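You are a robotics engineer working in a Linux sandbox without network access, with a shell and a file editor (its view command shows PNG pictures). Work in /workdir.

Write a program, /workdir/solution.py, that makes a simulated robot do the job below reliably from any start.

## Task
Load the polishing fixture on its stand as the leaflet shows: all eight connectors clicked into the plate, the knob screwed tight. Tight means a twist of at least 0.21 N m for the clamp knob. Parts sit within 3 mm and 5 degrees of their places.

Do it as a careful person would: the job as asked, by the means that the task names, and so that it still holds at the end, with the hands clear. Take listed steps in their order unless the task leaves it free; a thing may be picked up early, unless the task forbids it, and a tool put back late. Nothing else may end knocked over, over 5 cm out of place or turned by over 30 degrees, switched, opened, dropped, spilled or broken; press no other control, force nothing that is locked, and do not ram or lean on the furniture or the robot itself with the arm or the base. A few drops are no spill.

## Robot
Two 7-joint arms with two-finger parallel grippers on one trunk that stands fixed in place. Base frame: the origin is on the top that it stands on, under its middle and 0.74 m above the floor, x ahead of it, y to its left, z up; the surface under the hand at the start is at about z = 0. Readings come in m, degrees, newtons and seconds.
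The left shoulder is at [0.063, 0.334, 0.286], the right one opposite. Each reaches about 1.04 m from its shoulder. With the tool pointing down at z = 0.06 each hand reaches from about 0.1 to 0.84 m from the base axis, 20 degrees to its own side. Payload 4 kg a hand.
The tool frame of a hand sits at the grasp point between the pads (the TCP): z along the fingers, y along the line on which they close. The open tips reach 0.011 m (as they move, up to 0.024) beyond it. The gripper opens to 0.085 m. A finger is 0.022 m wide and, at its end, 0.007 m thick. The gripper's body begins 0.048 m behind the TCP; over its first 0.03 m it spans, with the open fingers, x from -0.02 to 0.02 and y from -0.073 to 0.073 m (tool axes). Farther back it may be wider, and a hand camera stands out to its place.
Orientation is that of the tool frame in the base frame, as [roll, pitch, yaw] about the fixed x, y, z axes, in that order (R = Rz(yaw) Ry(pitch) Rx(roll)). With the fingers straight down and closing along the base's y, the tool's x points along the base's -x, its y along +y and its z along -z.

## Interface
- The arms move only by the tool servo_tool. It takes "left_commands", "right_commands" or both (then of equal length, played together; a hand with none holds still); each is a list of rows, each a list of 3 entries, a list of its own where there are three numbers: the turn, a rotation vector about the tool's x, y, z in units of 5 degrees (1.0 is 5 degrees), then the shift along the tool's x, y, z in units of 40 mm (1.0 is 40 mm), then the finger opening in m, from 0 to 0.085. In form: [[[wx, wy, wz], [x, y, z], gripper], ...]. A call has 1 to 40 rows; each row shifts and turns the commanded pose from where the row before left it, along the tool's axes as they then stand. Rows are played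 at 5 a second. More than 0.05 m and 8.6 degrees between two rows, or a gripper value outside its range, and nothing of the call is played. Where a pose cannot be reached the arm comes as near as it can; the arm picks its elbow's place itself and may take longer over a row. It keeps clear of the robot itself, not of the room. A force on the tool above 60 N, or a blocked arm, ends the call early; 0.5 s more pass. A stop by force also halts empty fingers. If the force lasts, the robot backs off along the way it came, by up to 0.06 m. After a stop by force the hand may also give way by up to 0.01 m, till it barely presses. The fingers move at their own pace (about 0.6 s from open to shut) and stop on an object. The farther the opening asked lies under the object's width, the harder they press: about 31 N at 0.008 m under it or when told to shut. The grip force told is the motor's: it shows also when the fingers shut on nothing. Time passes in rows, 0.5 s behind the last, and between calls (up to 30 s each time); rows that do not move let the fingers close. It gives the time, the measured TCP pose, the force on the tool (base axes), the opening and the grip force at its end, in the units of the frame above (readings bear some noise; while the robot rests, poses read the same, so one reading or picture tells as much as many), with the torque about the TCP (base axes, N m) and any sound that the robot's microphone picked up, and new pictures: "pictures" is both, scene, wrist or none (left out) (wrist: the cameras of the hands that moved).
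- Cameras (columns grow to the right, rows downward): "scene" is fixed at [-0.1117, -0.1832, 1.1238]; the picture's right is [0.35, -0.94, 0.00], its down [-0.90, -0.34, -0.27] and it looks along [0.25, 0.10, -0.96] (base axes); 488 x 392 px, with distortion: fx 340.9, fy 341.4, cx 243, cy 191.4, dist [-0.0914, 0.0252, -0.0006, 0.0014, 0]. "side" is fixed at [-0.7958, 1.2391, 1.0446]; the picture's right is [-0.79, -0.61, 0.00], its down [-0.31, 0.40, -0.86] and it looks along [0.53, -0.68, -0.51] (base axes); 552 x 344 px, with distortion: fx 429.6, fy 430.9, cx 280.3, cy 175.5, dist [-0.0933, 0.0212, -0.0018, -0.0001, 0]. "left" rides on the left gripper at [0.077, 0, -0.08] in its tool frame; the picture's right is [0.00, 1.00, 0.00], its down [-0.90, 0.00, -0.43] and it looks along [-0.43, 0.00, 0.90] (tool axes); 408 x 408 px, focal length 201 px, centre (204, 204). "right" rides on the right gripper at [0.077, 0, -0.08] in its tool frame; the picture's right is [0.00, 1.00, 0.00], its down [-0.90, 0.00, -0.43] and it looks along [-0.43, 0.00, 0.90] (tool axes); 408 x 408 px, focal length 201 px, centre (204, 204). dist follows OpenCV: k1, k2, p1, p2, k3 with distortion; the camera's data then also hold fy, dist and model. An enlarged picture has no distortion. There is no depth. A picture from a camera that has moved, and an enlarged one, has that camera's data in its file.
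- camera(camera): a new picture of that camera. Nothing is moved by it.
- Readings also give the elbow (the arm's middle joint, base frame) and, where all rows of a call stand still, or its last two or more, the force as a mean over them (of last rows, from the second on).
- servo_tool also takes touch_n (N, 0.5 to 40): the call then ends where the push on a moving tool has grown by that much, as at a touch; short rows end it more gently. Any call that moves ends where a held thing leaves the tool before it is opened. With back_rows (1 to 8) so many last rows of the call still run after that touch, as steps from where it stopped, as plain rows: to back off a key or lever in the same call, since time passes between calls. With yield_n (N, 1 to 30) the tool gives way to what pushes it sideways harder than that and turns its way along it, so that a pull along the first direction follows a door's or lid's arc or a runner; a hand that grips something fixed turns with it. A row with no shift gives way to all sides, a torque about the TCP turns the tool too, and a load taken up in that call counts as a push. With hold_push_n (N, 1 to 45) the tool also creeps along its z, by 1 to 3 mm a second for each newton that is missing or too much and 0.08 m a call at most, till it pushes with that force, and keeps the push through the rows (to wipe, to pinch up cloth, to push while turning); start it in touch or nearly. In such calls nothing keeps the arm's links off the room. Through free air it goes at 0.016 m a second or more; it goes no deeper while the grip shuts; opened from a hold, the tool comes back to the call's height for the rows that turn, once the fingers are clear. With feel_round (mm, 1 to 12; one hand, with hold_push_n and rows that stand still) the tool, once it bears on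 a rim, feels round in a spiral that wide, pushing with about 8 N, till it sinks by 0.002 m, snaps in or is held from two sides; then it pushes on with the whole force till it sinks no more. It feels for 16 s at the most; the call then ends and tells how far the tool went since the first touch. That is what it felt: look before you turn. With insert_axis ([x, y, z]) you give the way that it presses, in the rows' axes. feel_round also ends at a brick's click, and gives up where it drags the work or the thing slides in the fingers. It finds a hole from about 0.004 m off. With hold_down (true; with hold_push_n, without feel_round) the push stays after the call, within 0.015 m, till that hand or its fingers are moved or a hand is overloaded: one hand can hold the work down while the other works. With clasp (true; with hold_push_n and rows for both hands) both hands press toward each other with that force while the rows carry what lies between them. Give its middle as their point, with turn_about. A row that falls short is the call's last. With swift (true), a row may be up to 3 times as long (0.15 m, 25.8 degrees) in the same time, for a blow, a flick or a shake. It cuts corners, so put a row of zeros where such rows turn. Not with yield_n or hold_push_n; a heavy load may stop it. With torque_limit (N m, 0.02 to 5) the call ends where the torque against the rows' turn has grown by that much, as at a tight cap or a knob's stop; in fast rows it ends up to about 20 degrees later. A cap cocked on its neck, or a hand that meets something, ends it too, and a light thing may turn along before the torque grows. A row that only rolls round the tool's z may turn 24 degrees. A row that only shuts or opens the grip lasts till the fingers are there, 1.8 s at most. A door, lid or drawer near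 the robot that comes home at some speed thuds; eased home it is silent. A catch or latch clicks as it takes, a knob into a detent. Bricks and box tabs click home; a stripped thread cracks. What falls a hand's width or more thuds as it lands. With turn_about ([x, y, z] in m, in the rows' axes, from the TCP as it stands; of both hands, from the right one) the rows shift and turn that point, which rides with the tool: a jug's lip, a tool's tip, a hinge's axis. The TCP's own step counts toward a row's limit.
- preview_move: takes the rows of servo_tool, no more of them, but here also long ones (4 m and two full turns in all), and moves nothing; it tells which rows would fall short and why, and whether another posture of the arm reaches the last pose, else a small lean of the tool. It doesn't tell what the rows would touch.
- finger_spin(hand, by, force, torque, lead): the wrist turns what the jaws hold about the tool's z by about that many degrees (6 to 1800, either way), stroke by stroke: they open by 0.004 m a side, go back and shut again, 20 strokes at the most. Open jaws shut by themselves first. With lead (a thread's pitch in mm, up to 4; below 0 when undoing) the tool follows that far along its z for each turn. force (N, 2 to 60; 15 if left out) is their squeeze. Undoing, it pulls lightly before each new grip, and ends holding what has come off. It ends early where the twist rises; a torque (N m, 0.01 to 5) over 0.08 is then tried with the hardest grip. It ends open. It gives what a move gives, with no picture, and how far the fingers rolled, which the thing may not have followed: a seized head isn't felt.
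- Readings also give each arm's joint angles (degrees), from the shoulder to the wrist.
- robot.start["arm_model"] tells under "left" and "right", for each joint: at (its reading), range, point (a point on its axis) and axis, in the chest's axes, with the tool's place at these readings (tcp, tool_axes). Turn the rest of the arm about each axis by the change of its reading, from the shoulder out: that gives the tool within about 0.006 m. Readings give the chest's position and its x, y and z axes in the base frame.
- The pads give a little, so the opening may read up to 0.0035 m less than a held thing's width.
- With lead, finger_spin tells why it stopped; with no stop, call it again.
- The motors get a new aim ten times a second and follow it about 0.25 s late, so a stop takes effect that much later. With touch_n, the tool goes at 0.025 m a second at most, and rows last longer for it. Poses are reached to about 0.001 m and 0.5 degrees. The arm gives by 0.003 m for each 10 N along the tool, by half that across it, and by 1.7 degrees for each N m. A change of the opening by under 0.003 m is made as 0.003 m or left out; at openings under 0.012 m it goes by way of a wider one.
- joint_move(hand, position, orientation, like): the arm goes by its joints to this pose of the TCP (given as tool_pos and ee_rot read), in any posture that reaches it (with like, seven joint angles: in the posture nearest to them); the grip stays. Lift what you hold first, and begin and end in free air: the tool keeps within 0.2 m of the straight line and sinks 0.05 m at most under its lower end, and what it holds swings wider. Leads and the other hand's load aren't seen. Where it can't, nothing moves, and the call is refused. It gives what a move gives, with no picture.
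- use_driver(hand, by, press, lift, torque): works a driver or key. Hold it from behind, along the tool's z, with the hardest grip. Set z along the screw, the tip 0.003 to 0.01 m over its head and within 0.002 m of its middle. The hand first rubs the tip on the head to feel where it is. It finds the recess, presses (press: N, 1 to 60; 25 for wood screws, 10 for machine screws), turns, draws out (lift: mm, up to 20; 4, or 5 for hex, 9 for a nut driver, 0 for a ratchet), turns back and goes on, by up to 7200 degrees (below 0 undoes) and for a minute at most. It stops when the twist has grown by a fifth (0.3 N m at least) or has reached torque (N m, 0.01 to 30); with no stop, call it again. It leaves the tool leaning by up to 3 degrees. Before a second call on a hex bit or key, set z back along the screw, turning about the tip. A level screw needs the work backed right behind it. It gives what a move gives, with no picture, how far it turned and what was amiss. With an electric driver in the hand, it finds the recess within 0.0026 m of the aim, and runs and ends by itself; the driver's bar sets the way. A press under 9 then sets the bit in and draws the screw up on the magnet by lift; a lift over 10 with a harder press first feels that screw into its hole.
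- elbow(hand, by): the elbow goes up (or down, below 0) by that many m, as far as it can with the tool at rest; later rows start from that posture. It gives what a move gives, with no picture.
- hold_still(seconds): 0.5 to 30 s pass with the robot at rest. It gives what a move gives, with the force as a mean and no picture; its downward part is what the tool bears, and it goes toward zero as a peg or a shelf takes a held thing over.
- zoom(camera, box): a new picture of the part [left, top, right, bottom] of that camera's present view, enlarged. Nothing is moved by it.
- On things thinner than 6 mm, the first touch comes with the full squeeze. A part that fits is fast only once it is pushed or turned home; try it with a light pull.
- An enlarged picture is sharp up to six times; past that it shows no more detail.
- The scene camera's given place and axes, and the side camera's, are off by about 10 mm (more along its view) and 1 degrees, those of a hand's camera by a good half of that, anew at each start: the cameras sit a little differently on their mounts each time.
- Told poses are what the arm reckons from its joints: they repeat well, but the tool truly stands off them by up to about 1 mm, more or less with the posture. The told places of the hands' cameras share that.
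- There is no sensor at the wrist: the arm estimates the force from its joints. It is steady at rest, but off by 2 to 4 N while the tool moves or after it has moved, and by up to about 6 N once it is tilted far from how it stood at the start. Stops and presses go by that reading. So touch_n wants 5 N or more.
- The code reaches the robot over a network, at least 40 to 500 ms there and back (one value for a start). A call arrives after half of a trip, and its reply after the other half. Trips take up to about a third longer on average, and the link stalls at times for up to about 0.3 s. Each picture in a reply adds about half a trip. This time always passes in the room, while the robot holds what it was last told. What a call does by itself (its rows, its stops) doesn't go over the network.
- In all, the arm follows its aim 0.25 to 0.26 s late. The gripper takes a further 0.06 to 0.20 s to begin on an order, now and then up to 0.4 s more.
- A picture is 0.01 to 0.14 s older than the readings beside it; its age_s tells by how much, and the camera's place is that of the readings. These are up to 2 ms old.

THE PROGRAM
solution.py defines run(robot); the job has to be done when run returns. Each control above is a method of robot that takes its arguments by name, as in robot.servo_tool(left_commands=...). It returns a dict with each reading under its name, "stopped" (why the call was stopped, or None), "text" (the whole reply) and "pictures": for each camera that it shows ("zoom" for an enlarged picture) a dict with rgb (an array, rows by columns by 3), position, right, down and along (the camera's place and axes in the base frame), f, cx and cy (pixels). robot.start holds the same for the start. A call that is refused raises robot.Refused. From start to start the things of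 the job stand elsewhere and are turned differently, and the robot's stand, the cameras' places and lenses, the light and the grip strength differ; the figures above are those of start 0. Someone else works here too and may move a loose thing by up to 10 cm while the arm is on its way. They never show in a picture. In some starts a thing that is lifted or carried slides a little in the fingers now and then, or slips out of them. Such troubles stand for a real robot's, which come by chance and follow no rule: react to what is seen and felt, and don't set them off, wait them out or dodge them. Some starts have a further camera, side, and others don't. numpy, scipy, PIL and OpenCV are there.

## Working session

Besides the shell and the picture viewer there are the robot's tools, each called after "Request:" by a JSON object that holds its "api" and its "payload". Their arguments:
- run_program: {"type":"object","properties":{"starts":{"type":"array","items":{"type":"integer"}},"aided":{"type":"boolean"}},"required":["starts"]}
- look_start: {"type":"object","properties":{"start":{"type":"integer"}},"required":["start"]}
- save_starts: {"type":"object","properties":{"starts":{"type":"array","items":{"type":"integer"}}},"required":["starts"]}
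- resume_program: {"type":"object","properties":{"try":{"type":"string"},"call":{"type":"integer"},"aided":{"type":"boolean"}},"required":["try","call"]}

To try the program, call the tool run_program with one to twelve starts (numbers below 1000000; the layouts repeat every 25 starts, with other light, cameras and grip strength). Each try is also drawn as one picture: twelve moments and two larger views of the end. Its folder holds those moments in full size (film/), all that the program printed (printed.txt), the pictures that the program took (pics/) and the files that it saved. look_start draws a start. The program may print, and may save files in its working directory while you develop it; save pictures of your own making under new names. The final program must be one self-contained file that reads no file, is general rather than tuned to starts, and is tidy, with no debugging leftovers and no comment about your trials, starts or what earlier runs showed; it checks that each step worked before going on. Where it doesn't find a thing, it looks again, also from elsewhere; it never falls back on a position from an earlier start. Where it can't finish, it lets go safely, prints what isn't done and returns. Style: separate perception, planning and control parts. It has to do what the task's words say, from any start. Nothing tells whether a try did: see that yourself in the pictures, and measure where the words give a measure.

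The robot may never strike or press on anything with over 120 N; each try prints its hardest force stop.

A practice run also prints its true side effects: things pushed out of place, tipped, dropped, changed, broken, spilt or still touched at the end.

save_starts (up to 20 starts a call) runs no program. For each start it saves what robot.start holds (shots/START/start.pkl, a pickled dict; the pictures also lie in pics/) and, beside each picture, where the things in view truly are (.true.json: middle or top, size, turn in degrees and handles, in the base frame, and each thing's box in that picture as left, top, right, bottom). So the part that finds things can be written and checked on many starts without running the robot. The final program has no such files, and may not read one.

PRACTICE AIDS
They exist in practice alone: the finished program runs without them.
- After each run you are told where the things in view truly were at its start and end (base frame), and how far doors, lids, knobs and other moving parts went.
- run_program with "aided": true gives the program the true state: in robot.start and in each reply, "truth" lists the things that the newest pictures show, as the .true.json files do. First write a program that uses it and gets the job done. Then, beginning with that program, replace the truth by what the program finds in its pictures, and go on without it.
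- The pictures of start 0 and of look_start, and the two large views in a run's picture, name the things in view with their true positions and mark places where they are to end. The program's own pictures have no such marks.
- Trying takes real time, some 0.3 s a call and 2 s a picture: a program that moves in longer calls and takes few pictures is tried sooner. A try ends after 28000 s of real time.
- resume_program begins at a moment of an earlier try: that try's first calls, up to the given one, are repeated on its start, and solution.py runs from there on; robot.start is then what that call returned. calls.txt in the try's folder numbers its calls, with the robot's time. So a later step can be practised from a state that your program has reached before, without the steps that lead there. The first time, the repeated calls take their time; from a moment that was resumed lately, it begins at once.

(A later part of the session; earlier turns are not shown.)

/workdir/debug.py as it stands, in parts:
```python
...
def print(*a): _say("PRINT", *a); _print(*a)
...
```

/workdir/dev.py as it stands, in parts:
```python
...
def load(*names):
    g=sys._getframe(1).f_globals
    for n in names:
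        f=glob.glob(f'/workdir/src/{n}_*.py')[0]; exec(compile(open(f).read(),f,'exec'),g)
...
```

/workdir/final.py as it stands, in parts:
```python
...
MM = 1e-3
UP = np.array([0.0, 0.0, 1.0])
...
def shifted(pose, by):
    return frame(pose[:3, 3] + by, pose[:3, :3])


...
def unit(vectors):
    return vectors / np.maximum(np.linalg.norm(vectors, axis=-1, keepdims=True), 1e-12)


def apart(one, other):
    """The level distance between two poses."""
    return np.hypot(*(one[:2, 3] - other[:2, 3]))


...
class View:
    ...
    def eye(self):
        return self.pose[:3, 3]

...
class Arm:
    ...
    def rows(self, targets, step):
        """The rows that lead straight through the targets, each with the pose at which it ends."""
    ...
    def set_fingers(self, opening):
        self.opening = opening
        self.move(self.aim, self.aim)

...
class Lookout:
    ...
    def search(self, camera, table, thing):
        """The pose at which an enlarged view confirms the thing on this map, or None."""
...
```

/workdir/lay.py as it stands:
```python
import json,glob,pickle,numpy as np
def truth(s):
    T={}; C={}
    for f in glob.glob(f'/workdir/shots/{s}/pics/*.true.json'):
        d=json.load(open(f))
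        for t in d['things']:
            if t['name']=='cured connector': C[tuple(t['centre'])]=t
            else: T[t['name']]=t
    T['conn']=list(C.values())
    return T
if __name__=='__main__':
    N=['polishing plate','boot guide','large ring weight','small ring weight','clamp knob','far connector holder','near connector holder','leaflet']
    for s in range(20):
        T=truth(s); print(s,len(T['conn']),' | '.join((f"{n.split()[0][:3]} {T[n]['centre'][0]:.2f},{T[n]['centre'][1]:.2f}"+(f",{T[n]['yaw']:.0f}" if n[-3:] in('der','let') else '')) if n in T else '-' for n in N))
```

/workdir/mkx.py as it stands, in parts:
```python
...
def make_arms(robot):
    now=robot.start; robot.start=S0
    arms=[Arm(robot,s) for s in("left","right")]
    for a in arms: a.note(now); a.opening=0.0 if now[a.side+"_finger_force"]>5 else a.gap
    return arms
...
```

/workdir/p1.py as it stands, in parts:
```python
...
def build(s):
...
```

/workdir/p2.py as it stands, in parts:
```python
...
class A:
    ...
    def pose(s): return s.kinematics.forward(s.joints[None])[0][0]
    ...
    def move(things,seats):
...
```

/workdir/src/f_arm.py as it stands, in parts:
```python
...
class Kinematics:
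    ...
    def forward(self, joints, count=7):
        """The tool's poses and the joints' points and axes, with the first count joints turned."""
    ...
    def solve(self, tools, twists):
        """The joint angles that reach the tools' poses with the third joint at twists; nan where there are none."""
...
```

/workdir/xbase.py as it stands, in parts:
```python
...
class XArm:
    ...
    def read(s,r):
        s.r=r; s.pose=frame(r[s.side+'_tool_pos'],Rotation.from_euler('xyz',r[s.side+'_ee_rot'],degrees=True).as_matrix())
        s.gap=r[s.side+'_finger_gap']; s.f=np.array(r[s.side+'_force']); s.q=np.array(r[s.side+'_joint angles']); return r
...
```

```bash
cd /workdir && cat > m27.py <<'E'
from p1 import *
import re
from scipy.optimize import least_squares
D=[]
num=r"\[\s*([-\d.]+)\s+([-\d.]+)\s+([-\d.]+)\s*\]"
for run in sys.argv[1:]:
    s=int(run.split("start")[1])%25; st,W,K=build(s)
    LOG=pickle.load(open(f"runs/{run}/log.pkl","rb")); L=open(f"runs/{run}/debug.txt").read().split("\n")
    q={}; rows=[]
    for l in L:
        m=re.search(r"joint (.) .* q\[(.*?)\]",l)
        if m: q[m[1]]=np.array(m[2].split(),float)
        m=re.search(r"^\[(\d+) .*servo (.) (\{.*\})? ?"+num+" F"+num,l)
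        if m: rows.append((int(m[1]),m[2],m[3] or "",np.array(m.groups()[3:6],float),np.array(m.groups()[6:],float),"snap" in l,q.get(m[2])))
    for a,b,c in zip(rows,rows[1:],rows[2:]):
        if "'touch_n': 12" in a[2] and not a[5] and not b[2] and not b[5] and not c[5] and abs(c[3][2]-a[3][2])<.6:
            side={'l':'left','r':'right'}[a[1]]; tool=[e for e in LOG if e['call']<a[0] and e['cam']==side][-1]['tool'].copy(); tool[:3,3]=a[3]*MM
            k=K[side]; cand=k.solve(tool[None],np.array([a[6][2]]))[0]; cand=np.array([cand,cand*(1,1,1,1,1,-1,1)+(0,0,0,0,180,0,180)]); cand=(cand+180)%360-180
            j=cand[np.argmin(np.abs(cand-a[6]).max(1))]
            t,p,ax=k.forward(j[None]); J=np.cross(ax[0],t[0][:3,3]-p[0]).T
            D.append((J,tool[:3,:3],c[4]-a[4],(c[3]-a[3])+(0,0,7.5),c[4]-b[4],(c[3]-b[3])+(0,0,2.5),run,a[0]))
def C(x,J,R): return 1e3*J@np.diag([x[0]/2000]*4+[x[1]/500]*3)@J.T+R@np.diag([x[2],x[2],x[3]])@R.T
for idx in (2,4):
    res=lambda x: np.array([np.linalg.solve(C(x,*d[:2]),d[idx+1])-d[idx] for d in D])
    print(len(D),'nominal',res([1.2,1.2,.18,.36]).std(0),res([1.2,1.2,.18,.36]).mean(0),'raw',np.array([d[idx] for d in D]).std(0),np.array([d[idx] for d in D]).mean(0))
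    r=least_squares(lambda x:res(x).ravel(),[1,1,.15,.3],loss='soft_l1',bounds=(0,10)); print(r.x,res(r.x).std(0),res(r.x).mean(0))
    if idx==2:
        for d,e in zip(D,res(r.x)): print(d[6][4:],d[7],d[2],e)
E
python3 m27.py 016_start0 016_start1 016_start2 016_start3 016_start4 016_start6 2>&1 | grep -v Warn
```

```text
22 nominal [0.49 1.18 1.14] [0.48 0.79 0.47] raw [0.59 2.59 2.13] [-1.54 -1.89 15.15]
[2.07 0.   0.34 0.32] [0.35 0.59 0.99] [-0.11 -0.04 -0.03]
start0 59 [-2.2 -2.1 15.7] [-0.15 -1.05  1.41]
start0 85 [-2.3 -2.  14.6] [ 0.25 -1.93  0.63]
start0 111 [-2.6 -4.3 17.2] [ 0.32  0.95 -2.03]
start0 135 [-1.9 -3.  14.9] [-0.06  0.1   1.05]
start0 182 [-1.5 -3.7 16.9] [ 0.11  0.43 -1.51]
start0 206 [-0.9 -2.8 16.6] [-0.02  0.25 -1.36]
start0 233 [-0.3  3.8 14.4] [-1.02 -0.64  0.9 ]
start1 67 [-2.  -2.7 16.2] [-0.01 -0.13 -0.68]
start1 97 [-1.8 -2.9 16.5] [ 0.02  0.19 -1.41]
start1 125 [-1.8  3.1 13.9] [ 0.43 -0.01 -0.12]
start2 170 [-0.6  2.7  8.8] [0.03 0.61 1.15]
start2 259 [-0.8  4.2 10.5] [-0.23  0.1   0.44]
start3 54 [-2.  -3.1 16.7] [-0.19  0.15 -0.32]
start3 103 [-2.1 -2.6 14.4] [ 0.3  -0.29  0.11]
start3 171 [-1.5 -3.4 15.9] [-0.02  0.35 -0.78]
start3 195 [-1.5 -3.5 17.5] [-0.02  0.32  0.26]
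start4 89 [-1.2 -3.5 14.4] [-0.16 -0.05 -0.02]
start6 88 [-1.6 -3.4 13.4] [-0.2  -0.09  1.85]
start6 112 [-1.  -2.2 16.2] [-0.76 -0.33 -0.6 ]
start6 136 [-2.1 -3.  14.7] [ 0.06 -0.08  0.65]
start6 160 [-1.3 -2.9 17.9] [-0.53 -0.31  0.02]
start6 258 [-0.9 -4.2 16.1] [-0.62  0.57 -0.21]
22 nominal [0.47 0.5  1.02] [0.16 0.31 0.03] raw [0.41 0.86 1.03] [-0.45 -0.68  5.03]
[1.98 0.   0.3  0.34] [0.42 0.31 1.01] [-0.05  0.02 -0.22]
```

```bash
cd /workdir && cat > exp.py <<'E'
def compliance(arm):
    tools, points, axes = arm.kinematics.forward(arm.joints[None])
    J = np.cross(axes[0,:4], tools[0][:3,3]-points[0,:4]).T
    return J@J.T/970+.32e-3*np.eye(3)
def xrun(robot):
    L,R=make_arms(robot); C=compliance(R)
    out=unit(np.array([223.25-204.8,92.32-48.9,0])); P0=R.pose
    def tell(F):
        r=robot.camera(camera="right")["truth"]
        d=(R.pose[:3,3]-p0[:3,3])/MM; f=R.force-f0
        _print(F, np.array([d@out,d[2]]), np.array([f@out,f[2]]), f"{R.gap*1e3:.1f}", R.heard, [(x["centre"][2],x["tilt"]) for x in r if "plate" in x["name"] or abs(x["centre"][1]-.093)<.01])
    for h in (50,46,42,38,34,30,38):
        R.set_fingers(.017); R.move(shifted(P0,(h-16)*MM*UP)); R.set_fingers(0.); _print(h,R.gap)
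    p0=R.pose; f0=R.force
    for F in (10,15,19,23,27,31,35,39,43,47,51):
        R.move(shifted(p0, C@(-F*UP-out*.1*F)), step=0.002); tell(F)
        if apart(R.pose,p0)>4*MM: break
E
python3 mkx.py 4 exp.py && python3 -c "import solution"
```

```text
(no output)
```

Request:
{"api": "resume_program", "payload": {"try": "016_start4", "call": 89, "aided": true}}

```text
start 4: the program ran to its end; ended at 174 s after 41 calls; force stops 0; side effects: wp plug5 is still touched; picture: runs/023_start4/film.png
truly, at the start (base frame, m): polishing plate middle [0.022, 0.171, 0.047], turned -97.0 degrees; boot guide middle [0.282, 0.462, 0.015], turned 66.0 degrees; large ring weight middle [0.193, -0.336, 0.007], turned 32.0 degrees; small ring weight middle [0.312, -0.123, 0.007], turned 96.0 degrees; cured connector middle [0.068, -0.065, 0.036], turned -82.0 degrees; cured connector middle [0.073, -0.106, 0.036], turned -82.0 degrees; cured connector middle [0.079, -0.148, 0.036], turned -82.0 degrees; cured connector middle [0.084, -0.189, 0.036], turned -82.0 degrees; cured connector middle [0.192, -0.094, 0.036], turned -70.0 degrees; cured connector middle [0.206, -0.134, 0.036], turned -70.0 degrees; cured connector middle [0.221, -0.173, 0.036], turned -70.0 degrees; cured connector middle [0.235, -0.212, 0.036], turned -70.0 degrees; clamp knob middle [0.218, 0.197, 0.009], turned 152.0 degrees; leaflet middle [0.481, -0.004, 0.133], turned -84.0 degrees; far connector holder middle [0.214, -0.153, 0.009], turned -70.0 degrees
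truly, at the end (base frame, m): polishing plate middle [0.204, 0.049, 0.077], turned -90.0 degrees; boot guide middle [0.282, 0.462, 0.015], turned 66.0 degrees; large ring weight middle [0.193, -0.336, 0.007], turned 32.0 degrees; small ring weight middle [0.312, -0.123, 0.007], turned 96.0 degrees; cured connector middle [0.068, -0.065, 0.036], turned -82.0 degrees; cured connector middle [0.073, -0.106, 0.036], turned -82.0 degrees; cured connector middle [0.079, -0.148, 0.036], turned -82.0 degrees; cured connector middle [0.084, -0.189, 0.036], turned -82.0 degrees; cured connector middle [0.223, 0.005, 0.061], turned -90.0 degrees; cured connector middle [0.222, 0.092, 0.061], turned -90.0 degrees; cured connector middle [0.221, -0.173, 0.036], turned -70.0 degrees; cured connector middle [0.235, -0.212, 0.036], turned -70.0 degrees; clamp knob middle [0.218, 0.197, 0.009], turned 152.0 degrees; far connector holder middle [0.214, -0.153, 0.009], turned -70.0 degrees; leaflet middle [0.481, -0.004, 0.133], turned -84.0 degrees; near connector holder middle [0.076, -0.127, 0.009], turned -82.0 degrees
50 0.0053
46 0.0056
42 0.0056
38 0.0059
34 0.0063
30 0.0063
38 0.0059
10 [-0.72 -0.1 ] [1.22 8.4 ] 5.9  [(0.077, 0), (0.066, 1)]
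15 [-0.98 -0.2 ] [ 1.12 14.  ] 5.9  [(0.077, 0), (0.066, 1)]
19 [-0.76 -0.9 ] [ 0.25 17.7 ] 5.9  [(0.077, 0), (0.065, 1)]
23 [-1.88 -1.5 ] [ 0.38 19.8 ] 5.9  [(0.078, 0), (0.065, 2)]
27 [-2.1 -2.2] [ 0.89 24.4 ] 5.9  [(0.079, 2), (0.064, 3)]
31 [-2.66 -3.2 ] [ 1.02 27.  ] 5.9  [(0.079, 2), (0.064, 4)]
35 [-3.68 -7.8 ] [ 2.01 22.1 ] 6.3 heard: snap [(0.077, 0), (0.061, 5)]
39 [-3.64 -7.8 ] [ 2.56 26.7 ] 6.3  [(0.077, 0), (0.061, 5)]
43 [-3.78 -9.6 ] [ 3.79 27.3 ] 6.3  [(0.077, 0), (0.061, 5)]
47 [ -4.11 -10.9 ] [ 6.42 27.2 ] 6.3  [(0.077, 0), (0.061, 5)]
end {'calls': 41, 't': 173.2, 'pics': 0}
```

```bash
cd /workdir; sed -n 184,259p runs/016_start2/debug.txt | cut -c1-170
```

```text
[177 t258] PICK connector right y0 t45 c2 [ 222.36 -382.33    8.23]
[178 t263]   joint l  [544.3   7.2 412.2] F[ 0.   0.1 -2. ] g16.8 dq1 q[ 26.  25. -24.  61.  22.  78. -60.]   
[179 t267]   joint l  [273.4 633.5 447.2] F[-0.3 -1.   0. ] g16.8 dq2 q[-53. -10.   2.  95.   0.  70.   0.]   
[180 t272]   joint r  [ 623.7 -661.2  474.8] F[-1.  -1.2  1.5] g16.8 dq0 q[-60.  12. -29. 100. -68.   5. -21.]   
[181 t276]   joint r  [ 434.3 -553.   182.5] F[ 0.  -2.2  0.7] g16.8 dq2 q[ -66.   34.  -59.  104. -138.  -60.  -41.]   
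[182 t278]   joint r  [ 233.9 -387.7  184.4] F[ 0.6 -1.7 -0.8] g16.8 dq3 q[ -63.   50.  -67.  111. -160.  -89.  -45.]   
[183 t278]   fit#60 connector holder [ 423.41 -398.57   -0.14] d[0. 0. 0.] y161.3 s0.00/0.00
[183 t278]   fit#60 large ring weight [ 371.35 -516.92   -0.16] d[0. 0. 0.] y0.0 s0.00/0.00
[184 t278]   fit#61 connector holder [ 241.52 -390.84    0.03] d[0.12 0.36 0.03] y154.8 s0.88/0.75
[186 t281]   servo r  [ 234.5 -387.6   94.7] F[-0.6 -2.1  0.8] g16.8   
[187 t281]   fit#62 connector holder [ 240.89 -390.86   -0.22] d[-0.62 -0.02 -0.22] y154.8 s0.94/0.57
[188 t284]   servo r {'touch_n': 9} [ 234.3 -387.8   47.4] F[-0.4  0.6  0.8] g16.8   
[189 t286]   servo r  [ 234.3 -387.8   47.6] F[-0.6  0.7  1. ] g7.9   
[190 t288]   servo r  [ 234.4 -388.   185.2] F[-1.  -1.3 -2.8] g7.9   
[190 t288] PLACE connector right y180 t45 c2 [ 206.08 -226.13   33.93] 
[191 t294]   joint r  [ 196.8 -216.5  184.3] F[ 0.3 -2.7  0.4] g7.9 dq1 q[  59.   25.  -44.  135. -143.  -76.    2.]   
[192 t294]   held#63 connector d[0.13 0.   0.13] r[-0.01 -0.    0.02] s0.64/0.27 at [ 206.65 -226.34  144.48]
[192 t294]   fit#63 polishing plate [ 250.43 -244.22   30.53] d[-0.09  0.04  0.53] y135.7 s0.85/0.72
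[194 t296]   servo r  [ 195.2 -216.7   97.1] F[-0.1 -1.4  2.6] g7.9   
[195 t296]   held#64 connector d[ 3.08  0.27 -1.3 ] r[0.04 3.   0.03] s0.80/0.31 at [ 205.94 -227.52   60.41]
[195 t296]   fit#64 polishing plate [ 250.83 -243.96   30.49] d[0.39 0.25 0.49] y135.7 s0.82/0.90
[196 t299]   servo r  [ 196.1 -216.2  185.1] F[ 0.8 -2.6 -0.6] g7.9   
[196 t299] PRINT Setback: the connector has slid in the fingers.
[196 t299] PLACE connector right y180 t0 c4 [ 206.26 -226.13   33.49] 
[197 t300]   joint r  [ 197.4 -215.8  182.2] F[-0.3 -2.5  0.6] g7.9 dq1 q[  56.   22.  -45.  136. -143.  -73.    6.]   
[198 t300]   held#65 connector d[-0.07  0.21 -0.06] r[ 0.03  0.   -0.02] s0.71/0.28 at [ 206.21 -225.41  144.7 ]
[198 t300]   fit#65 polishing plate [ 250.45 -244.18   30.3 ] d[-0.37 -0.22  0.3 ] y135.5 s0.85/0.77
[200 t302]   servo r  [ 197.2 -216.7   94.7] F[-2.1 -3.6  0.3] g7.9   
[201 t302]   held#66 connector d[ 0.06 -0.    0.05] r[ 0.02  0.   -0.03] s0.75/0.26 at [ 206.13 -226.4    57.22]
[201 t302]   fit#66 polishing plate [ 250.63 -244.38   30.34] d[ 0.18 -0.2   0.34] y135.7 s0.79/0.92
[202 t304]   servo r  [ 194.7 -220.1   93.4] F[-1.1 -2.2  0.4] g7.9   
[203 t305]   servo r {'touch_n': 7} [ 194.7 -220.    84.5] F[-1.1 -2.5  1. ] g7.9 TOUCH  
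[204 t306]   servo r  [ 194.6 -219.8   95.8] F[-0.2 -3.1 -2. ] g7.9   
[205 t306]   held#67 connector d[1.33 0.   1.14] r[-0.   1.5  0. ] s0.50/0.27 at [ 204.88 -230.93   54.68]
[205 t306]   fit#67 polishing plate [ 250.81 -244.22   30.31] d[0.17 0.16 0.31] y135.7 s0.80/0.95
[206 t308]   servo r  [ 196.7 -216.2   91.8] F[ 0.1 -1.5  0.2] g7.9   
[207 t309]   servo r {'touch_n': 12} [ 196.  -216.    84.2] F[ 1.4 -0.5  1.7] g7.9 TOUCH  
[208 t326]   servo r {'hold_push_n': 12, 'feel_round': 4} [ 199.3 -217.1   82. ] F[1.4 2.  7.2] g7.9  ['the right tool went since the first touch: [0.0031, -0.0012, -0.00
[209 t328]   servo r  [ 199.  -216.8  180.9] F[-0.8 -1.7  0. ] g7.9   
[209 t328] PRINT Setback: the connector doesn't find its socket.
[209 t328] PLACE connector right y180 t0 c5 [ 206.25 -226.38   33.31] 
[210 t328]   held#68 connector d[ 0.9   0.05 -3.81] r[ 0.   -9.    0.01] s0.56/0.34 at [ 206.84 -226.05  142.83]
[210 t328]   fit#68 polishing plate [ 250.29 -243.68   30.58] d[-0.51  0.54  0.58] y134.7 s0.82/0.76
[210 t328] PRINT Setback: the connector has slid in the fingers.
[210 t328] PLACE connector right y180 t0 c4 [ 206.05 -225.06   33.58] 
[211 t331]   joint r  [ 194.1 -211.2  180.1] F[-0.5 -3.2  0.8] g7.9 dq1 q[  79.   25.  -21.  134. -146.  -73.    7.]   
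[212 t331]   held#69 connector d[-0.04 -0.   -0.04] r[-0.01 -0.    0.04] s0.59/0.36 at [ 206.16 -224.52  144.44]
[212 t331]   fit#69 polishing plate [ 250.14 -243.18   30.42] d[-0.15  0.49  0.42] y134.8 s0.83/0.68
[214 t333]   servo r  [ 193.9 -211.2   92.8] F[ 0.8 -1.4  0.5] g7.9   
[215 t333]   held#70 connector d[0.04 0.   0.05] r[-0.   -0.    0.01] s0.56/0.36 at [ 206.01 -224.56   57.14]
[215 t333]   fit#70 polishing plate [ 250.58 -243.58   30.57] d[ 0.43 -0.4   0.57] y134.8 s0.79/0.92
[216 t334]   servo r  [ 192.  -214.4   91.1] F[ 0.  -1.1  1.4] g7.9   
[217 t336]   servo r {'touch_n': 7} [ 191.4 -214.8   81.4] F[-1.1 -1.8  2.3] g7.9 TOUCH  
[218 t337]   servo r  [ 191.1 -215.    93.3] F[-1.5 -1.8 -0.5] g7.9   
[219 t337]   held#71 connector d[-0.14 -0.    0.02] r[-0.   -1.5   0.02] s0.59/0.37 at [ 203.34 -228.61   55.35]
[219 t337]   fit#71 polishing plate [ 250.42 -243.51   30.67] d[-0.16  0.07  0.67] y134.9 s0.78/0.91
[220 t339]   servo r  [ 193.2 -211.4   88.3] F[-1.5 -2.5  0.8] g7.9   
[221 t340]   servo r {'touch_n': 12} [ 192.6 -210.4   80.8] F[-1.  -1.7  3.7] g7.9 TOUCH  
[222 t358]   servo r {'hold_push_n': 12, 'feel_round': 4} [ 183.4 -206.    76.2] F[ 1.5 -4.2  9.6] g7.9  ['the right tool went since the first touch: [-0.009, 0.0045, -0.
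[223 t359]   servo r  [ 183.4 -205.1  177.8] F[ 0.6 -3.  -1.1] g7.9   
[223 t359] PRINT Setback: the connector doesn't find its socket.
[223 t359] PLACE connector right y180 t0 c0 [ 316.   -140.16    0.  ] STAGE
[224 t362]   joint r  [ 303.3 -125.5  182.3] F[-0.2 -2.   0.9] g7.9 dq2 q[  78.   31.   -2.  117. -137.  -73.   26.]   
[225 t362]   held#72 connector d[-10.68  -0.01  -6.48] r[  0.04 -21.    -0.09] s0.53/0.33 at [ 308.32 -131.59  140.74]
[225 t362] PRINT Setback: the connector has slid in the fingers.
[225 t362] PLACE connector right y0 t0 c2 [ 148.32 -131.59    0.  ] STAGE
[226 t365]   joint r  [ 269.1 -168.5  309.9] F[-0.6 -1.9  1.4] g7.9 dq0 q[  91.   20.  -17.  135. -128.  -93.   40.]   
[227 t366]   joint r  [ 221.3 -102.2  305.8] F[ 0.1 -0.8  0.7] g7.9 dq1 q[ 100.   20.  -26.  138. -123.  -93.   43.]   
[228 t369]   joint r  [ 126.  -130.6  180.7] F[ 1.3  0.3 -0.6] g7.9 dq2 q[ 137.   44.   -2.  134. -139.  -75.    1.]   
[229 t369]   held#73 connector d[0.02 0.   0.05] r[ 0.01  0.   -0.08] s0.53/0.35 at [ 148.21 -131.39  144.68]
[231 t372]   servo r  [ 126.6 -131.    50. ] F[ 0.7 -0.7  0.8] g7.9   
[232 t372]   held#74 connector d[0.   0.   0.01] r[ 0.01  0.   -0.06] s0.53/0.35 at [ 148.89 -131.81   14.02]
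[233 t373]   servo r  [ 126.6 -131.1   43.1] F[-0.3 -1.2 -0.5] g7.9   
[234 t375]   servo r {'touch_n': 9} [ 126.3 -130.2   29.9] F[-0.9 -2.5  1.3] g7.9 TOUCH  
[235 t376]   servo r  [ 126.3 -130.2   29.9] F[-0.7 -2.6  0.7] g16.8   
[236 t379]   servo r  [ 126.6 -131.5  181. ] F[-0.1 -0.3 -0.6] g16.8   
```

```bash
cd /workdir && cat hv.py | head -30; python3 lv.py 016_start2 63 64 67 68 71 72 -c 3 -s 1 && for s in 1 6; do grep -B5 -A1 "has slid" runs/016_start$s/debug.txt | grep "held#\|PLACE\|PRINT" | cut -c1-150; done
```

```text
# rectified views of the held part: python3 hv.py run n...
from lv import *
def rect(v,size=420,f=1500,centre=(0,0,0.008)):
    T=v.tool; c=apply(T,centre); z=unit(c-v.eye); x=unit(T[:3,1]-z*(z@T[:3,1])); y=np.cross(z,x)
    u,w=np.meshgrid(np.arange(size//2)-size/4,np.arange(int(size*1.4))-size*.7)
    P=v.eye+z+u[...,None]/f*x+w[...,None]/f*y
    im=cv2.remap(v.image[...,::-1].copy(),v.project(P).astype(np.float32),None,cv2.INTER_CUBIC)
    def pr(p):
        d=p-v.eye; return np.stack([d@x/(d@z)*f+size/4,d@y/(d@z)*f+size*.7],-1)
    return (255*(np.clip(im,0,255)/255)**.7).astype(np.uint8),pr
if __name__=='__main__':
    ims=[]
    for a in sys.argv[1:]:
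        if '_' in a: L=log(a); continue
        e=L[int(a)-1]; v=view_of(e); im,pr=rect(v)
        for tag,name,pin,pout,s in e['fits']:
            if tag=='held':
                o=KINDS[name].outline or connector_outline(v,pin)
                for p in pr(apply(pin,o.points)): cv2.circle(im,tuple(np.round(p*16).astype(int)),14,(0,255,255),-1,cv2.LINE_AA,4)
        cv2.putText(im,a,(4,16),0,.55,(0,255,255),2); ims.append(im)
    mont(ims,'v/a.png',min(len(ims),7),1)
[85 t88] PLACE connector right y90 t15 c1 [299.1   19.28  33.69] 
[87 t91]   held#41 connector d[-0.6   0.    2.94] r[ 0.01 -0.   -0.  ] s0.52/0.40 at [298.51  19.8  141.85]
[87 t91] PRINT Setback: the connector has slid in the fingers.
[87 t91] PLACE connector right y0 t0 c0 [298.98  18.98  33.77] 
[69 t86] PLACE connector right y0 t-15 c0 [273.2   44.48  33.51] 
[71 t88]   held#35 connector d[ 5.26 -0.26  1.69] r[ 0.18  9.   -0.06] s0.43/0.73 at [272.75  49.76 141.94]
[71 t88] PRINT Setback: the connector has slid in the fingers.
[71 t88] PLACE connector right y0 t0 c0 [272.18  44.31  34.23] 
[76 t92]   held#37 connector d[-6.96  0.28  0.73] r[ -0.1  -12.     0.08] s0.72/0.67 at [272.66  37.59  60.19]
[77 t94] PRINT Setback: the connector has slid in the fingers.
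[77 t94] PLACE connector right y0 t0 c0 [271.95  44.91  34.34] 
[246 t296]   held#87 connector d[ 1.12  0.05 -2.15] r[0.02 3.   0.  ] s0.59/0.61 at [208.28  17.11  60.38]
[247 t298] PRINT Setback: the connector has slid in the fingers.
[247 t298] PLACE connector right y180 t0 c2 [210.1   17.    34.07] 
```

View /workdir/v/a.png

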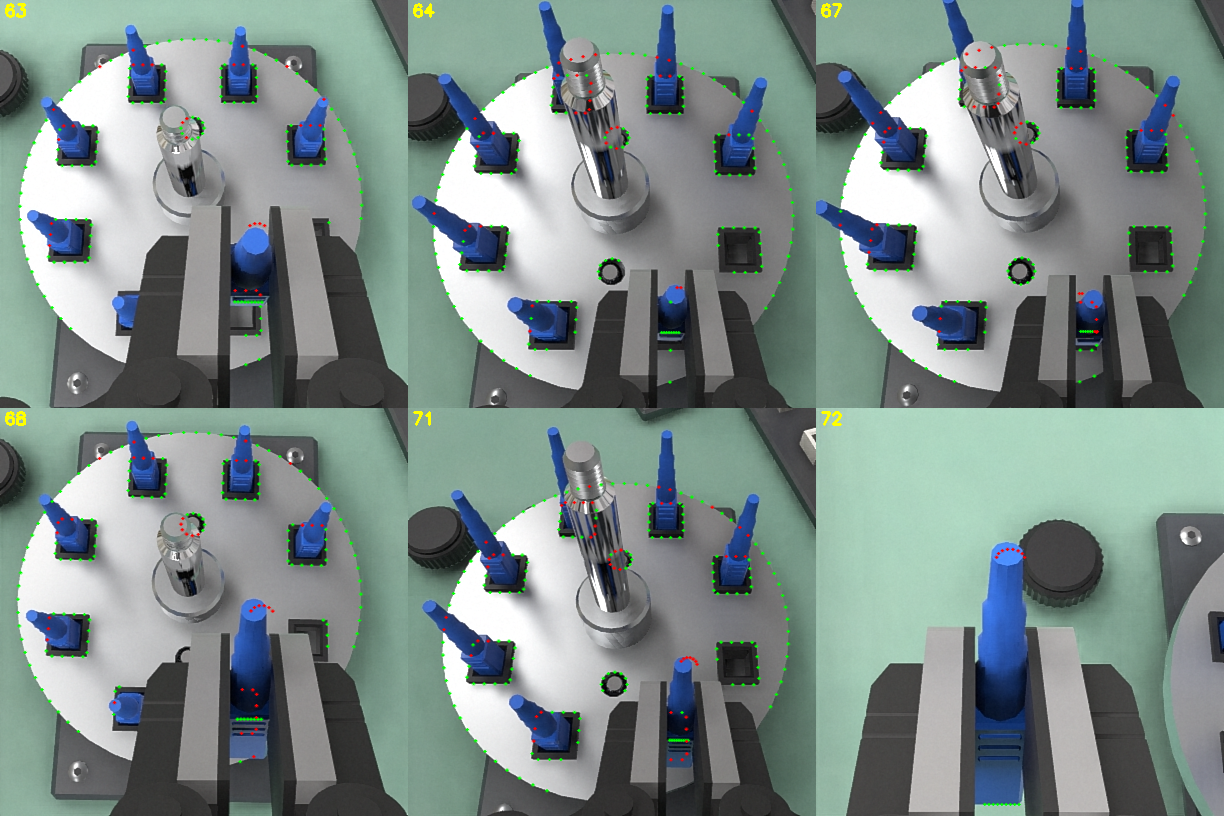

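```bash
cd /workdir && grep "held#" runs/016_start6/debug.txt | grep connector | cut -c1-130 | sed -n '1,8p;17,24p'; grep "held#" runs/016_start1/debug.txt | grep connector | cut -c1-130 | head -8; python3 hv.py 016_start6 30 35 36 37 38 86 87 88 016_start1 36 41 42 43 44 && python3 - <<'E'
import cv2; print(cv2.imread('/workdir/v/a.png').shape)
E
```

```text
[50 t60]   held#29 connector d[-0.31 -0.08 -0.  ] r[-0.03  0.    0.  ] s0.62/0.50 at [273.43 -44.43 145.71]
[53 t62]   held#30 connector d[ 0.54 -0.26 -0.  ] r[ 0.01 -0.   -0.01] s0.52/0.54 at [272.47 -44.35  57.51]
[71 t88]   held#35 connector d[ 5.26 -0.26  1.69] r[ 0.18  9.   -0.06] s0.43/0.73 at [272.75  49.76 141.94]
[73 t90]   held#36 connector d[-0.01 -0.02  0.  ] r[ 0.04  0.   -0.02] s0.23/0.73 at [272.24  44.55 145.12]
[76 t92]   held#37 connector d[-6.96  0.28  0.73] r[ -0.1  -12.     0.08] s0.72/0.67 at [272.66  37.59  60.19]
[79 t96]   held#38 connector d[ 0.36  0.   -0.08] r[-0.09  0.    0.01] s0.61/0.67 at [271.92  45.34 144.67]
[82 t98]   held#39 connector d[-0.31  0.06  0.07] r[-0.16  0.    0.03] s0.72/0.67 at [272.49  43.65  57.67]
[86 t102]   held#40 connector d[ 0.04 -0.03  0.12] r[ 0.05 -1.5  -0.01] s0.74/0.70 at [276.2   46.37  55.9 ]
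[220 t262]   held#80 connector d[-0.03 -0.   -0.  ] r[0.01 0.   0.  ] s0.63/0.51 at [210.12 -19.4  144.56]
[223 t264]   held#81 connector d[0.46 0.03 0.  ] r[ 0.02  0.   -0.01] s0.63/0.51 at [210.12 -20.49  57.37]
[243 t294]   held#86 connector d[ 0.13 -0.01 -0.04] r[-0.03 -0.    0.  ] s0.68/0.64 at [209.52  16.15 144.1 ]
[246 t296]   held#87 connector d[ 1.12  0.05 -2.15] r[0.02 3.   0.  ] s0.59/0.61 at [208.28  17.11  60.38]
[249 t299]   held#88 connector d[-0.04  0.04  0.01] r[-0.19 -0.    0.09] s0.56/0.63 at [209.52  17.32 144.85]
[252 t301]   held#89 connector d[-0.04 -0.04  0.01] r[ 0.03 -0.   -0.02] s0.64/0.61 at [209.68  16.55  57.85]
[256 t305]   held#90 connector d[-0.3  -0.04  0.33] r[-0.02 -4.5   0.01] s0.73/0.63 at [212.61  20.53  56.41]
[62 t63]   held#35 connector d[ 0.33 -0.    0.09] r[ 0.  0. -0.] s0.58/0.35 at [299.03 -17.03 144.49]
[65 t65]   held#36 connector d[ 0.1  -0.    0.03] r[ 0.01  0.   -0.  ] s0.58/0.37 at [299.28 -17.41  57.3 ]
[87 t91]   held#41 connector d[-0.6   0.    2.94] r[ 0.01 -0.   -0.  ] s0.52/0.40 at [298.51  19.8  141.85]
[88 t91]   held#42 connector d[0.05 0.28 0.01] r[0.06 0.   0.02] s0.58/0.44 at [298.46  20.08 141.85]
[91 t93]   held#43 connector d[ 0.19 -0.27  0.05] r[-0.11 -0.   -0.04] s0.64/0.48 at [299.07  18.86  57.76]
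[95 t97]   held#44 connector d[-0.02 -0.   -0.  ] r[ 0.04 -0.   -0.01] s0.50/0.38 at [298.04  22.21  55.59]
[120 t137]   held#49 connector d[-0.14  0.11 -0.  ] r[0.03 0.   0.  ] s0.50/0.50 at [272.79 -44.47 145.27]
[123 t139]   held#50 connector d[ 0.47 -0.06  0.  ] r[-0.03  0.    0.02] s0.58/0.50 at [273.15 -44.94  56.57]
(1176, 1470, 3)
```

View /workdir/v/a.png

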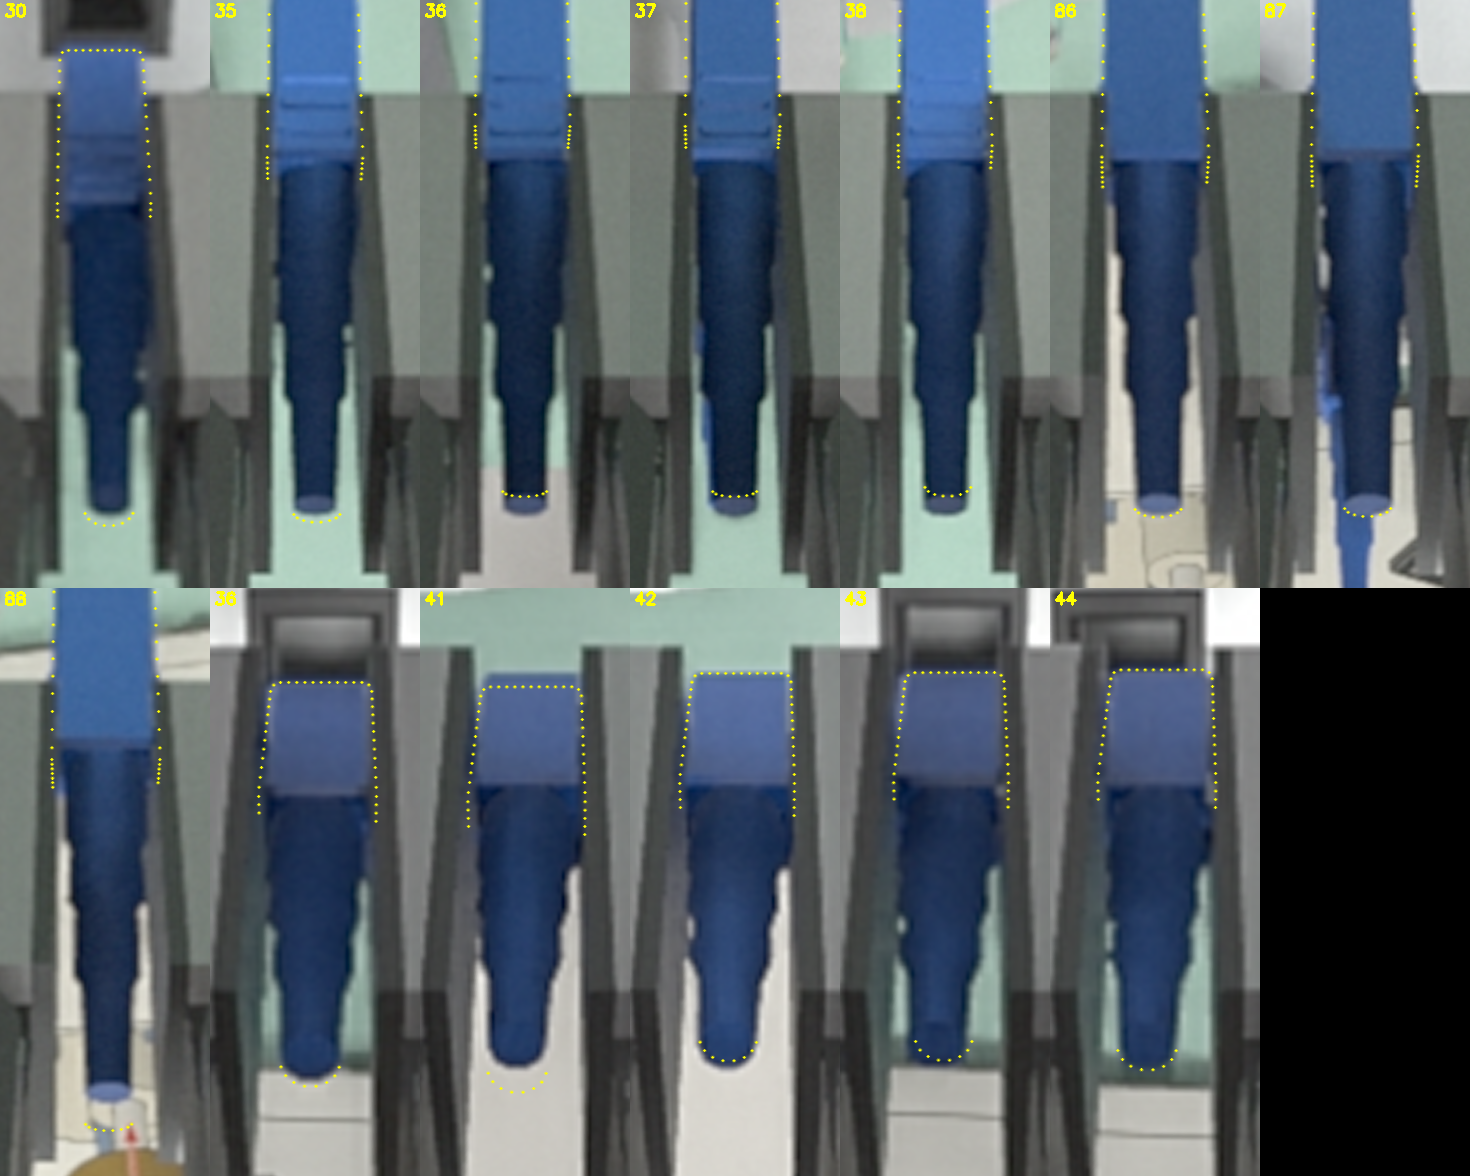

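```bash
cd /workdir; python3 - <<'E'
import re,numpy as np,glob
for f in sorted(glob.glob('runs/016_*/debug.txt')):
    out=[]
    for l in open(f):
        m=re.search(r"held#(\d+) (.*?) d\[(.*?)\] r\[(.*?)\] s(\S+)",l)
        if m and m[2]!='connector':
            d=np.array(m[3].split(),float); r=np.array(m[4].split(),float); out.append(f"{m[2][:5]}{d.round(1)}{r[1]:.0f}s{m[5][:4]}")
    print(f[5:15],*out)
E
grep -B12 -A16 "holder isn't where" runs/016_start6/debug.txt | cut -c1-150; sed -n 151,172p runs/016_start2/debug.txt | cut -c1-170;  sed -n 326,341p runs/016_start2/debug.txt | cut -c1-170
```

```text
016_start0 polis[ 0.2 -0.  -0. ]-0s0.91 polis[ 0.  0. -0.]-0s0.92 boot [ 0.1 -0.   0. ]-0s0.96 boot [-0.  0. -0.]-0s0.95 large[ 0.2  0.1 -0. ]-0s0.73 large[-0.1  0.   0. ]0s0.76 small[0.1 0.1 0. ]0s0.70 small[ 0. -0.  0.]0s0.60 clamp[ 0.2 -0.  -0. ]0s0.77 clamp[ 0.  -0.1  0. ]-0s0.75
016_start1 polis[ 0.2 -0.   0. ]-0s0.94 polis[-0.  0. -0.]-0s0.93
016_start2 polis[-0.  -0.2 -0. ]0s0.87 polis[0.  0.1 0. ]0s0.91 boot [ 0.2 -0.   0. ]0s0.98 boot [ 0. -0.  0.]-0s0.99 large[ 0.2 -0.2  0. ]0s0.64 large[0. 0. 0.]0s0.66 small[-0.1  0.1 -0. ]0s0.67 small[ 0.   0.1 -0. ]0s0.73 clamp[-0.3  0.   0. ]0s0.84 clamp[-0.  0. -0.]0s0.79
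016_start3 polis[-0.2 -0.  -0. ]-0s0.91 polis[-0. -0.  0.]-0s0.94 boot [ 0.4  0.  -0.1]-0s0.82 boot [-0. -0.  0.]-0s0.81 large[-0.1 -0.1  0. ]-0s0.73 large[ 0.  0. -0.]0s0.77 small[-0.2  0.  -0. ]-0s0.69 small[-0.3  0.   0. ]0s0.65 clamp[ 0.3  0.  -0. ]0s0.82 clamp[ 0. -0. -0.]0s0.82
016_start4 polis[ 0.2 -0.  -0. ]0s0.90 polis[-0.  0.  0.]-0s0.92
016_start6 polis[ 0.4 -0.1 -0. ]-0s0.93 polis[-0. -0. -0.]0s0.95 boot [ 0.  -0.1  0. ]-0s0.94 boot [-0.  0. -0.]0s0.95 large[-0.2 -0.  -0.1]0s0.61 large[0. 0. 0.]-0s0.61 small[-0.7  0.1  0. ]0s0.69 small[ 0. -0. -0.]0s0.67 clamp[-0.4 -0.  -0. ]0s0.80 clamp[ 0. -0.  0.]0s0.73
[188 t222]   servo r  [235.6  44.6  76.3] F[ 0.2  0.  -0.3] g16.8   
[189 t224]   servo r  [235.3  45.1 189.8] F[-0.4  0.   0.7] g16.8   
[190 t224] PICK connector right y90 t0 c4 [162.58 -86.14   7.64]
[191 t230]   joint r  [162.3 -85.8 185.8] F[-1.   0.9 -1. ] g16.8 dq1 q[ 26.   7. -44. 127.   7.  48. 107.]   
[192 t230]   fit#66 connector holder [ 239.92 -194.27    0.2 ] d[ 1.14 -1.5   0.07] y96.4 s0.38/1.00
[193 t230]   fit#67 connector holder [ 238.91 -193.59    0.67] d[ 0.42 -0.52  0.67] y96.3 s0.57/1.00
[193 t230]   fit#66 connector holder [ 163.64 -108.3    -0.64] d[ 0.49 -1.17 -0.28] y91.7 s0.38/1.00
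[194 t230]   fit#68 connector holder [ 163.01 -107.51    0.63] d[ 0.16 -0.08  0.63] y91.6 s0.63/1.00
[195 t230]   fit#69 connector holder [ 163.07 -107.46    0.82] d[0.06 0.06 0.82] y91.7 s0.75/1.00
[197 t233]   servo r  [161.9 -86.4  96.9] F[-2.   0.9 -0.2] g16.8   
[198 t233]   fit#70 connector holder [ 163.5  -107.21   -0.92] d[ 0.43  0.25 -0.92] y91.7 s0.45/1.00
[199 t235]   servo r  [162.3 -86.  185.9] F[-2.3  0.5  0.6] g16.8   
[199 t235] PRINT Setback: the connector holder isn't where it was.
[200 t237]   joint r  [ 108.6 -107.5  195.3] F[-1.   0.5  0.4] g16.8 dq5 q[ 26.  -1. -50. 130.  -1.  50. 105.]   
[202 t237]   fit#72 connector holder [ 163.19 -107.6     0.31] d[ 0.12 -0.15  0.31] y91.7 s0.45/1.00
[203 t237]   fit#73 connector holder [ 164.58 -149.56    0.27] d[ 1.51 -2.1   0.27] y91.7 s0.33/1.00
[204 t237]   fit#74 connector holder [162.19 -65.52   0.31] d[1.62 1.94 0.31] y91.7 s0.33/1.00
[205 t241]   joint r  [ 376.5 -267.6  305.7] F[-0.6  0.2  0.1] g16.8 dq3 q[-12.  -6. -22. 113.  -0.  60.  52.]   
[206 t245]   joint r  [ 273.7 -633.1  447.4] F[1.9 1.8 0.7] g16.8 dq2 q[-53. -10.   2.  95.   0.  70.  -0.]   
[208 t245]   fit#76 connector holder [ 163.12 -106.58    0.07] d[0.62 0.92 0.07] y91.7 s0.82/1.00
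[208 t245] PICK connector right y270 t0 c4 [162.52 -85.59   8.07]
[209 t248]   joint r  [ 402.2 -296.4  298.6] F[-1.2  0.2 -0.2] g16.8 dq6 q[-19.  -1. -27. 110.   4.  59. -37.]   
[210 t251]   joint r  [161.8 -85.8 185.5] F[-0.7 -0.3 -1.1] g16.8 dq1 q[ 26.   7. -45. 127.   7.  48. -74.]   
[212 t251]   fit#78 connector holder [ 162.08 -107.24   -0.14] d[-1.04 -0.66 -0.14] y91.7 s0.88/1.00
[214 t254]   servo r  [161.2 -86.2  95.8] F[-1.1  1.5  0.3] g16.8   
[215 t254]   fit#79 connector holder [ 162.95 -107.36   -0.23] d[ 0.87 -0.11 -0.23] y91.6 s0.85/1.00
[216 t257]   servo r {'touch_n': 9} [162.5 -86.4  49.2] F[-1.1  0.5  0.6] g16.8   
[217 t258]   servo r  [162.5 -86.3  49.1] F[-0.8  0.5  0.7] g8.8   
[218 t260]   servo r  [161.8 -86.4 186.8] F[-1.6  0.9  0. ] g8.8   
[151 t202] PICK connector left y90 t15 c1 [ 183.33 -363.87    7.6 ]
[152 t206]   joint r  [ 273.2 -633.   447.3] F[ 0.9 -2.1 -0.4] g16.8 dq3 q[-52. -10.   2.  95.   1.  70.  -1.]   
[153 t210]   joint l  [618.4 174.2 454.6] F[ 0.4  0.1 -1.1] g36.3 dq2 q[15. 16. -1. 67. -0. 68. 22.]   
[154 t214]   joint l  [ 183.  -363.5  186.9] F[0.1 0.7 0.2] g36.3 dq2 q[75. 52. -2. 48. -8. 68. 42.]   
[155 t214]   fit#54 connector holder [ 423.83 -397.65    0.11] d[0.42 0.92 0.25] y161.9 s0.48/0.79
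[155 t214]   fit#54 clamp knob [ 357.89 -218.78    0.  ] d[0. 0. 0.] y-0.0 s0.00/0.00
[155 t214]   fit#54 connector holder [ 240.92 -390.35   -0.68] d[ 0.61  0.39 -0.28] y155.1 s0.48/1.00
[156 t214]   fit#55 connector holder [ 241.03 -391.38    0.22] d[ 0.72 -0.63  0.22] y154.9 s0.62/1.00
[158 t216]   servo l  [ 184.3 -364.    97.6] F[ 0.   0.  -0.1] g17.2   
[159 t216]   fit#56 connector holder [ 241.4  -391.2     0.23] d[0.37 0.18 0.23] y155.0 s0.56/0.93
[160 t220]   servo l {'touch_n': 9} [ 184.8 -364.2   50.9] F[-1.  -1.   0.2] g17.2   
[161 t221]   servo l  [ 184.8 -364.1   50.8] F[-0.9 -0.7  0. ] g8.9   
[162 t223]   servo l  [ 184.7 -364.1  187.7] F[-1.5  0.8 -1. ] g8.9   
[162 t223] PLACE connector left y270 t15 c7 [ 232.45 -288.62   34.1 ] 
[162 t223] PRINT Setback: the left arm has no free path.
[162 t223] PLACE connector left y180 t0 c7 [ 232.45 -288.62   34.1 ] 
[162 t223] PRINT Setback: the left arm has no free path.
[162 t223] PLACE connector left y180 t0 c7 [ 232.45 -288.62   34.1 ] 
[163 t236]   joint l  [ 212.5 -340.8  201.2] F[-2.   0.2 -0.4] g8.9 dq1 q[ 72.  55. -15.  40.  12.  80. -11.]   
[164 t243]   joint l  [ 231.7 -289.1  187.3] F[-1.  -0.8  0. ] g8.9 dq4 q[  73.   66.  -41.   26.   48.  104. -134.]   
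[165 t243]   held#57 connector d[-0.13  0.34 -0.03] r[0.17 0.   0.05] s0.64/0.41 at [ 232.31 -288.95  144.73]
[165 t243]   fit#57 polishing plate [ 250.3  -244.77   31.14] d[-0.03 -0.7   1.14] y135.3 s0.96/1.08
[303 t498]   servo r  [-168.2  -96.7   33.2] F[-1.3  1.3  2.4] g30.0   
[304 t500]   servo r  [-167.6  -96.   178.5] F[ 0.9 -0.9  0.5] g30.0   
[304 t500] PLACE boot guide right y15 t15 c0 [ 250.48 -243.32   58.6 ] 
[305 t500] REFUSED joint_move it found no way there; nothing moved
[305 t500] PRINT Setback: a joint move was refused: it found no way there; nothing moved.
[305 t500] PLACE boot guide right y0 t0 c0 [ 250.48 -243.32   58.6 ] 
[305 t500] PRINT Setback: the right arm has no free path.
[305 t500] PLACE boot guide right y0 t0 c1 [ 250.48 -243.32   58.6 ] 
[306 t500] REFUSED joint_move it found no way there; nothing moved
[306 t500] PRINT Setback: a joint move was refused: it found no way there; nothing moved.
[306 t500] PLACE boot guide right y90 t0 c2 [ 250.48 -243.32   58.6 ] 
[307 t517]   joint r  [ -97.7 -166.1  431.7] F[-0.3  0.2 -1.9] g30.0 dq4 q[ 147.  -16.  -18.  103. -156.  -92.  101.]   
[308 t525]   joint r  [ 250.7 -244.2  177.2] F[-1.2 -0.8  0.2] g30.0 dq1 q[ -21.   21.  -69.  126. -155.  -64.   -3.]   
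[309 t525]   held#91 boot guide d[ 0.19 -0.04  0.05] r[-0.14  0.   -0.02] s0.98/0.70 at [ 250.71 -244.37  144.56]
[309 t525]   fit#91 polishing plate [ 250.48 -243.32   30.  ] d[0. 0. 0.] y134.6 s0.00/0.00
[311 t527]   servo r  [ 250.1 -243.3  172.6] F[-1.7 -1.5  0.7] g30.0   
```

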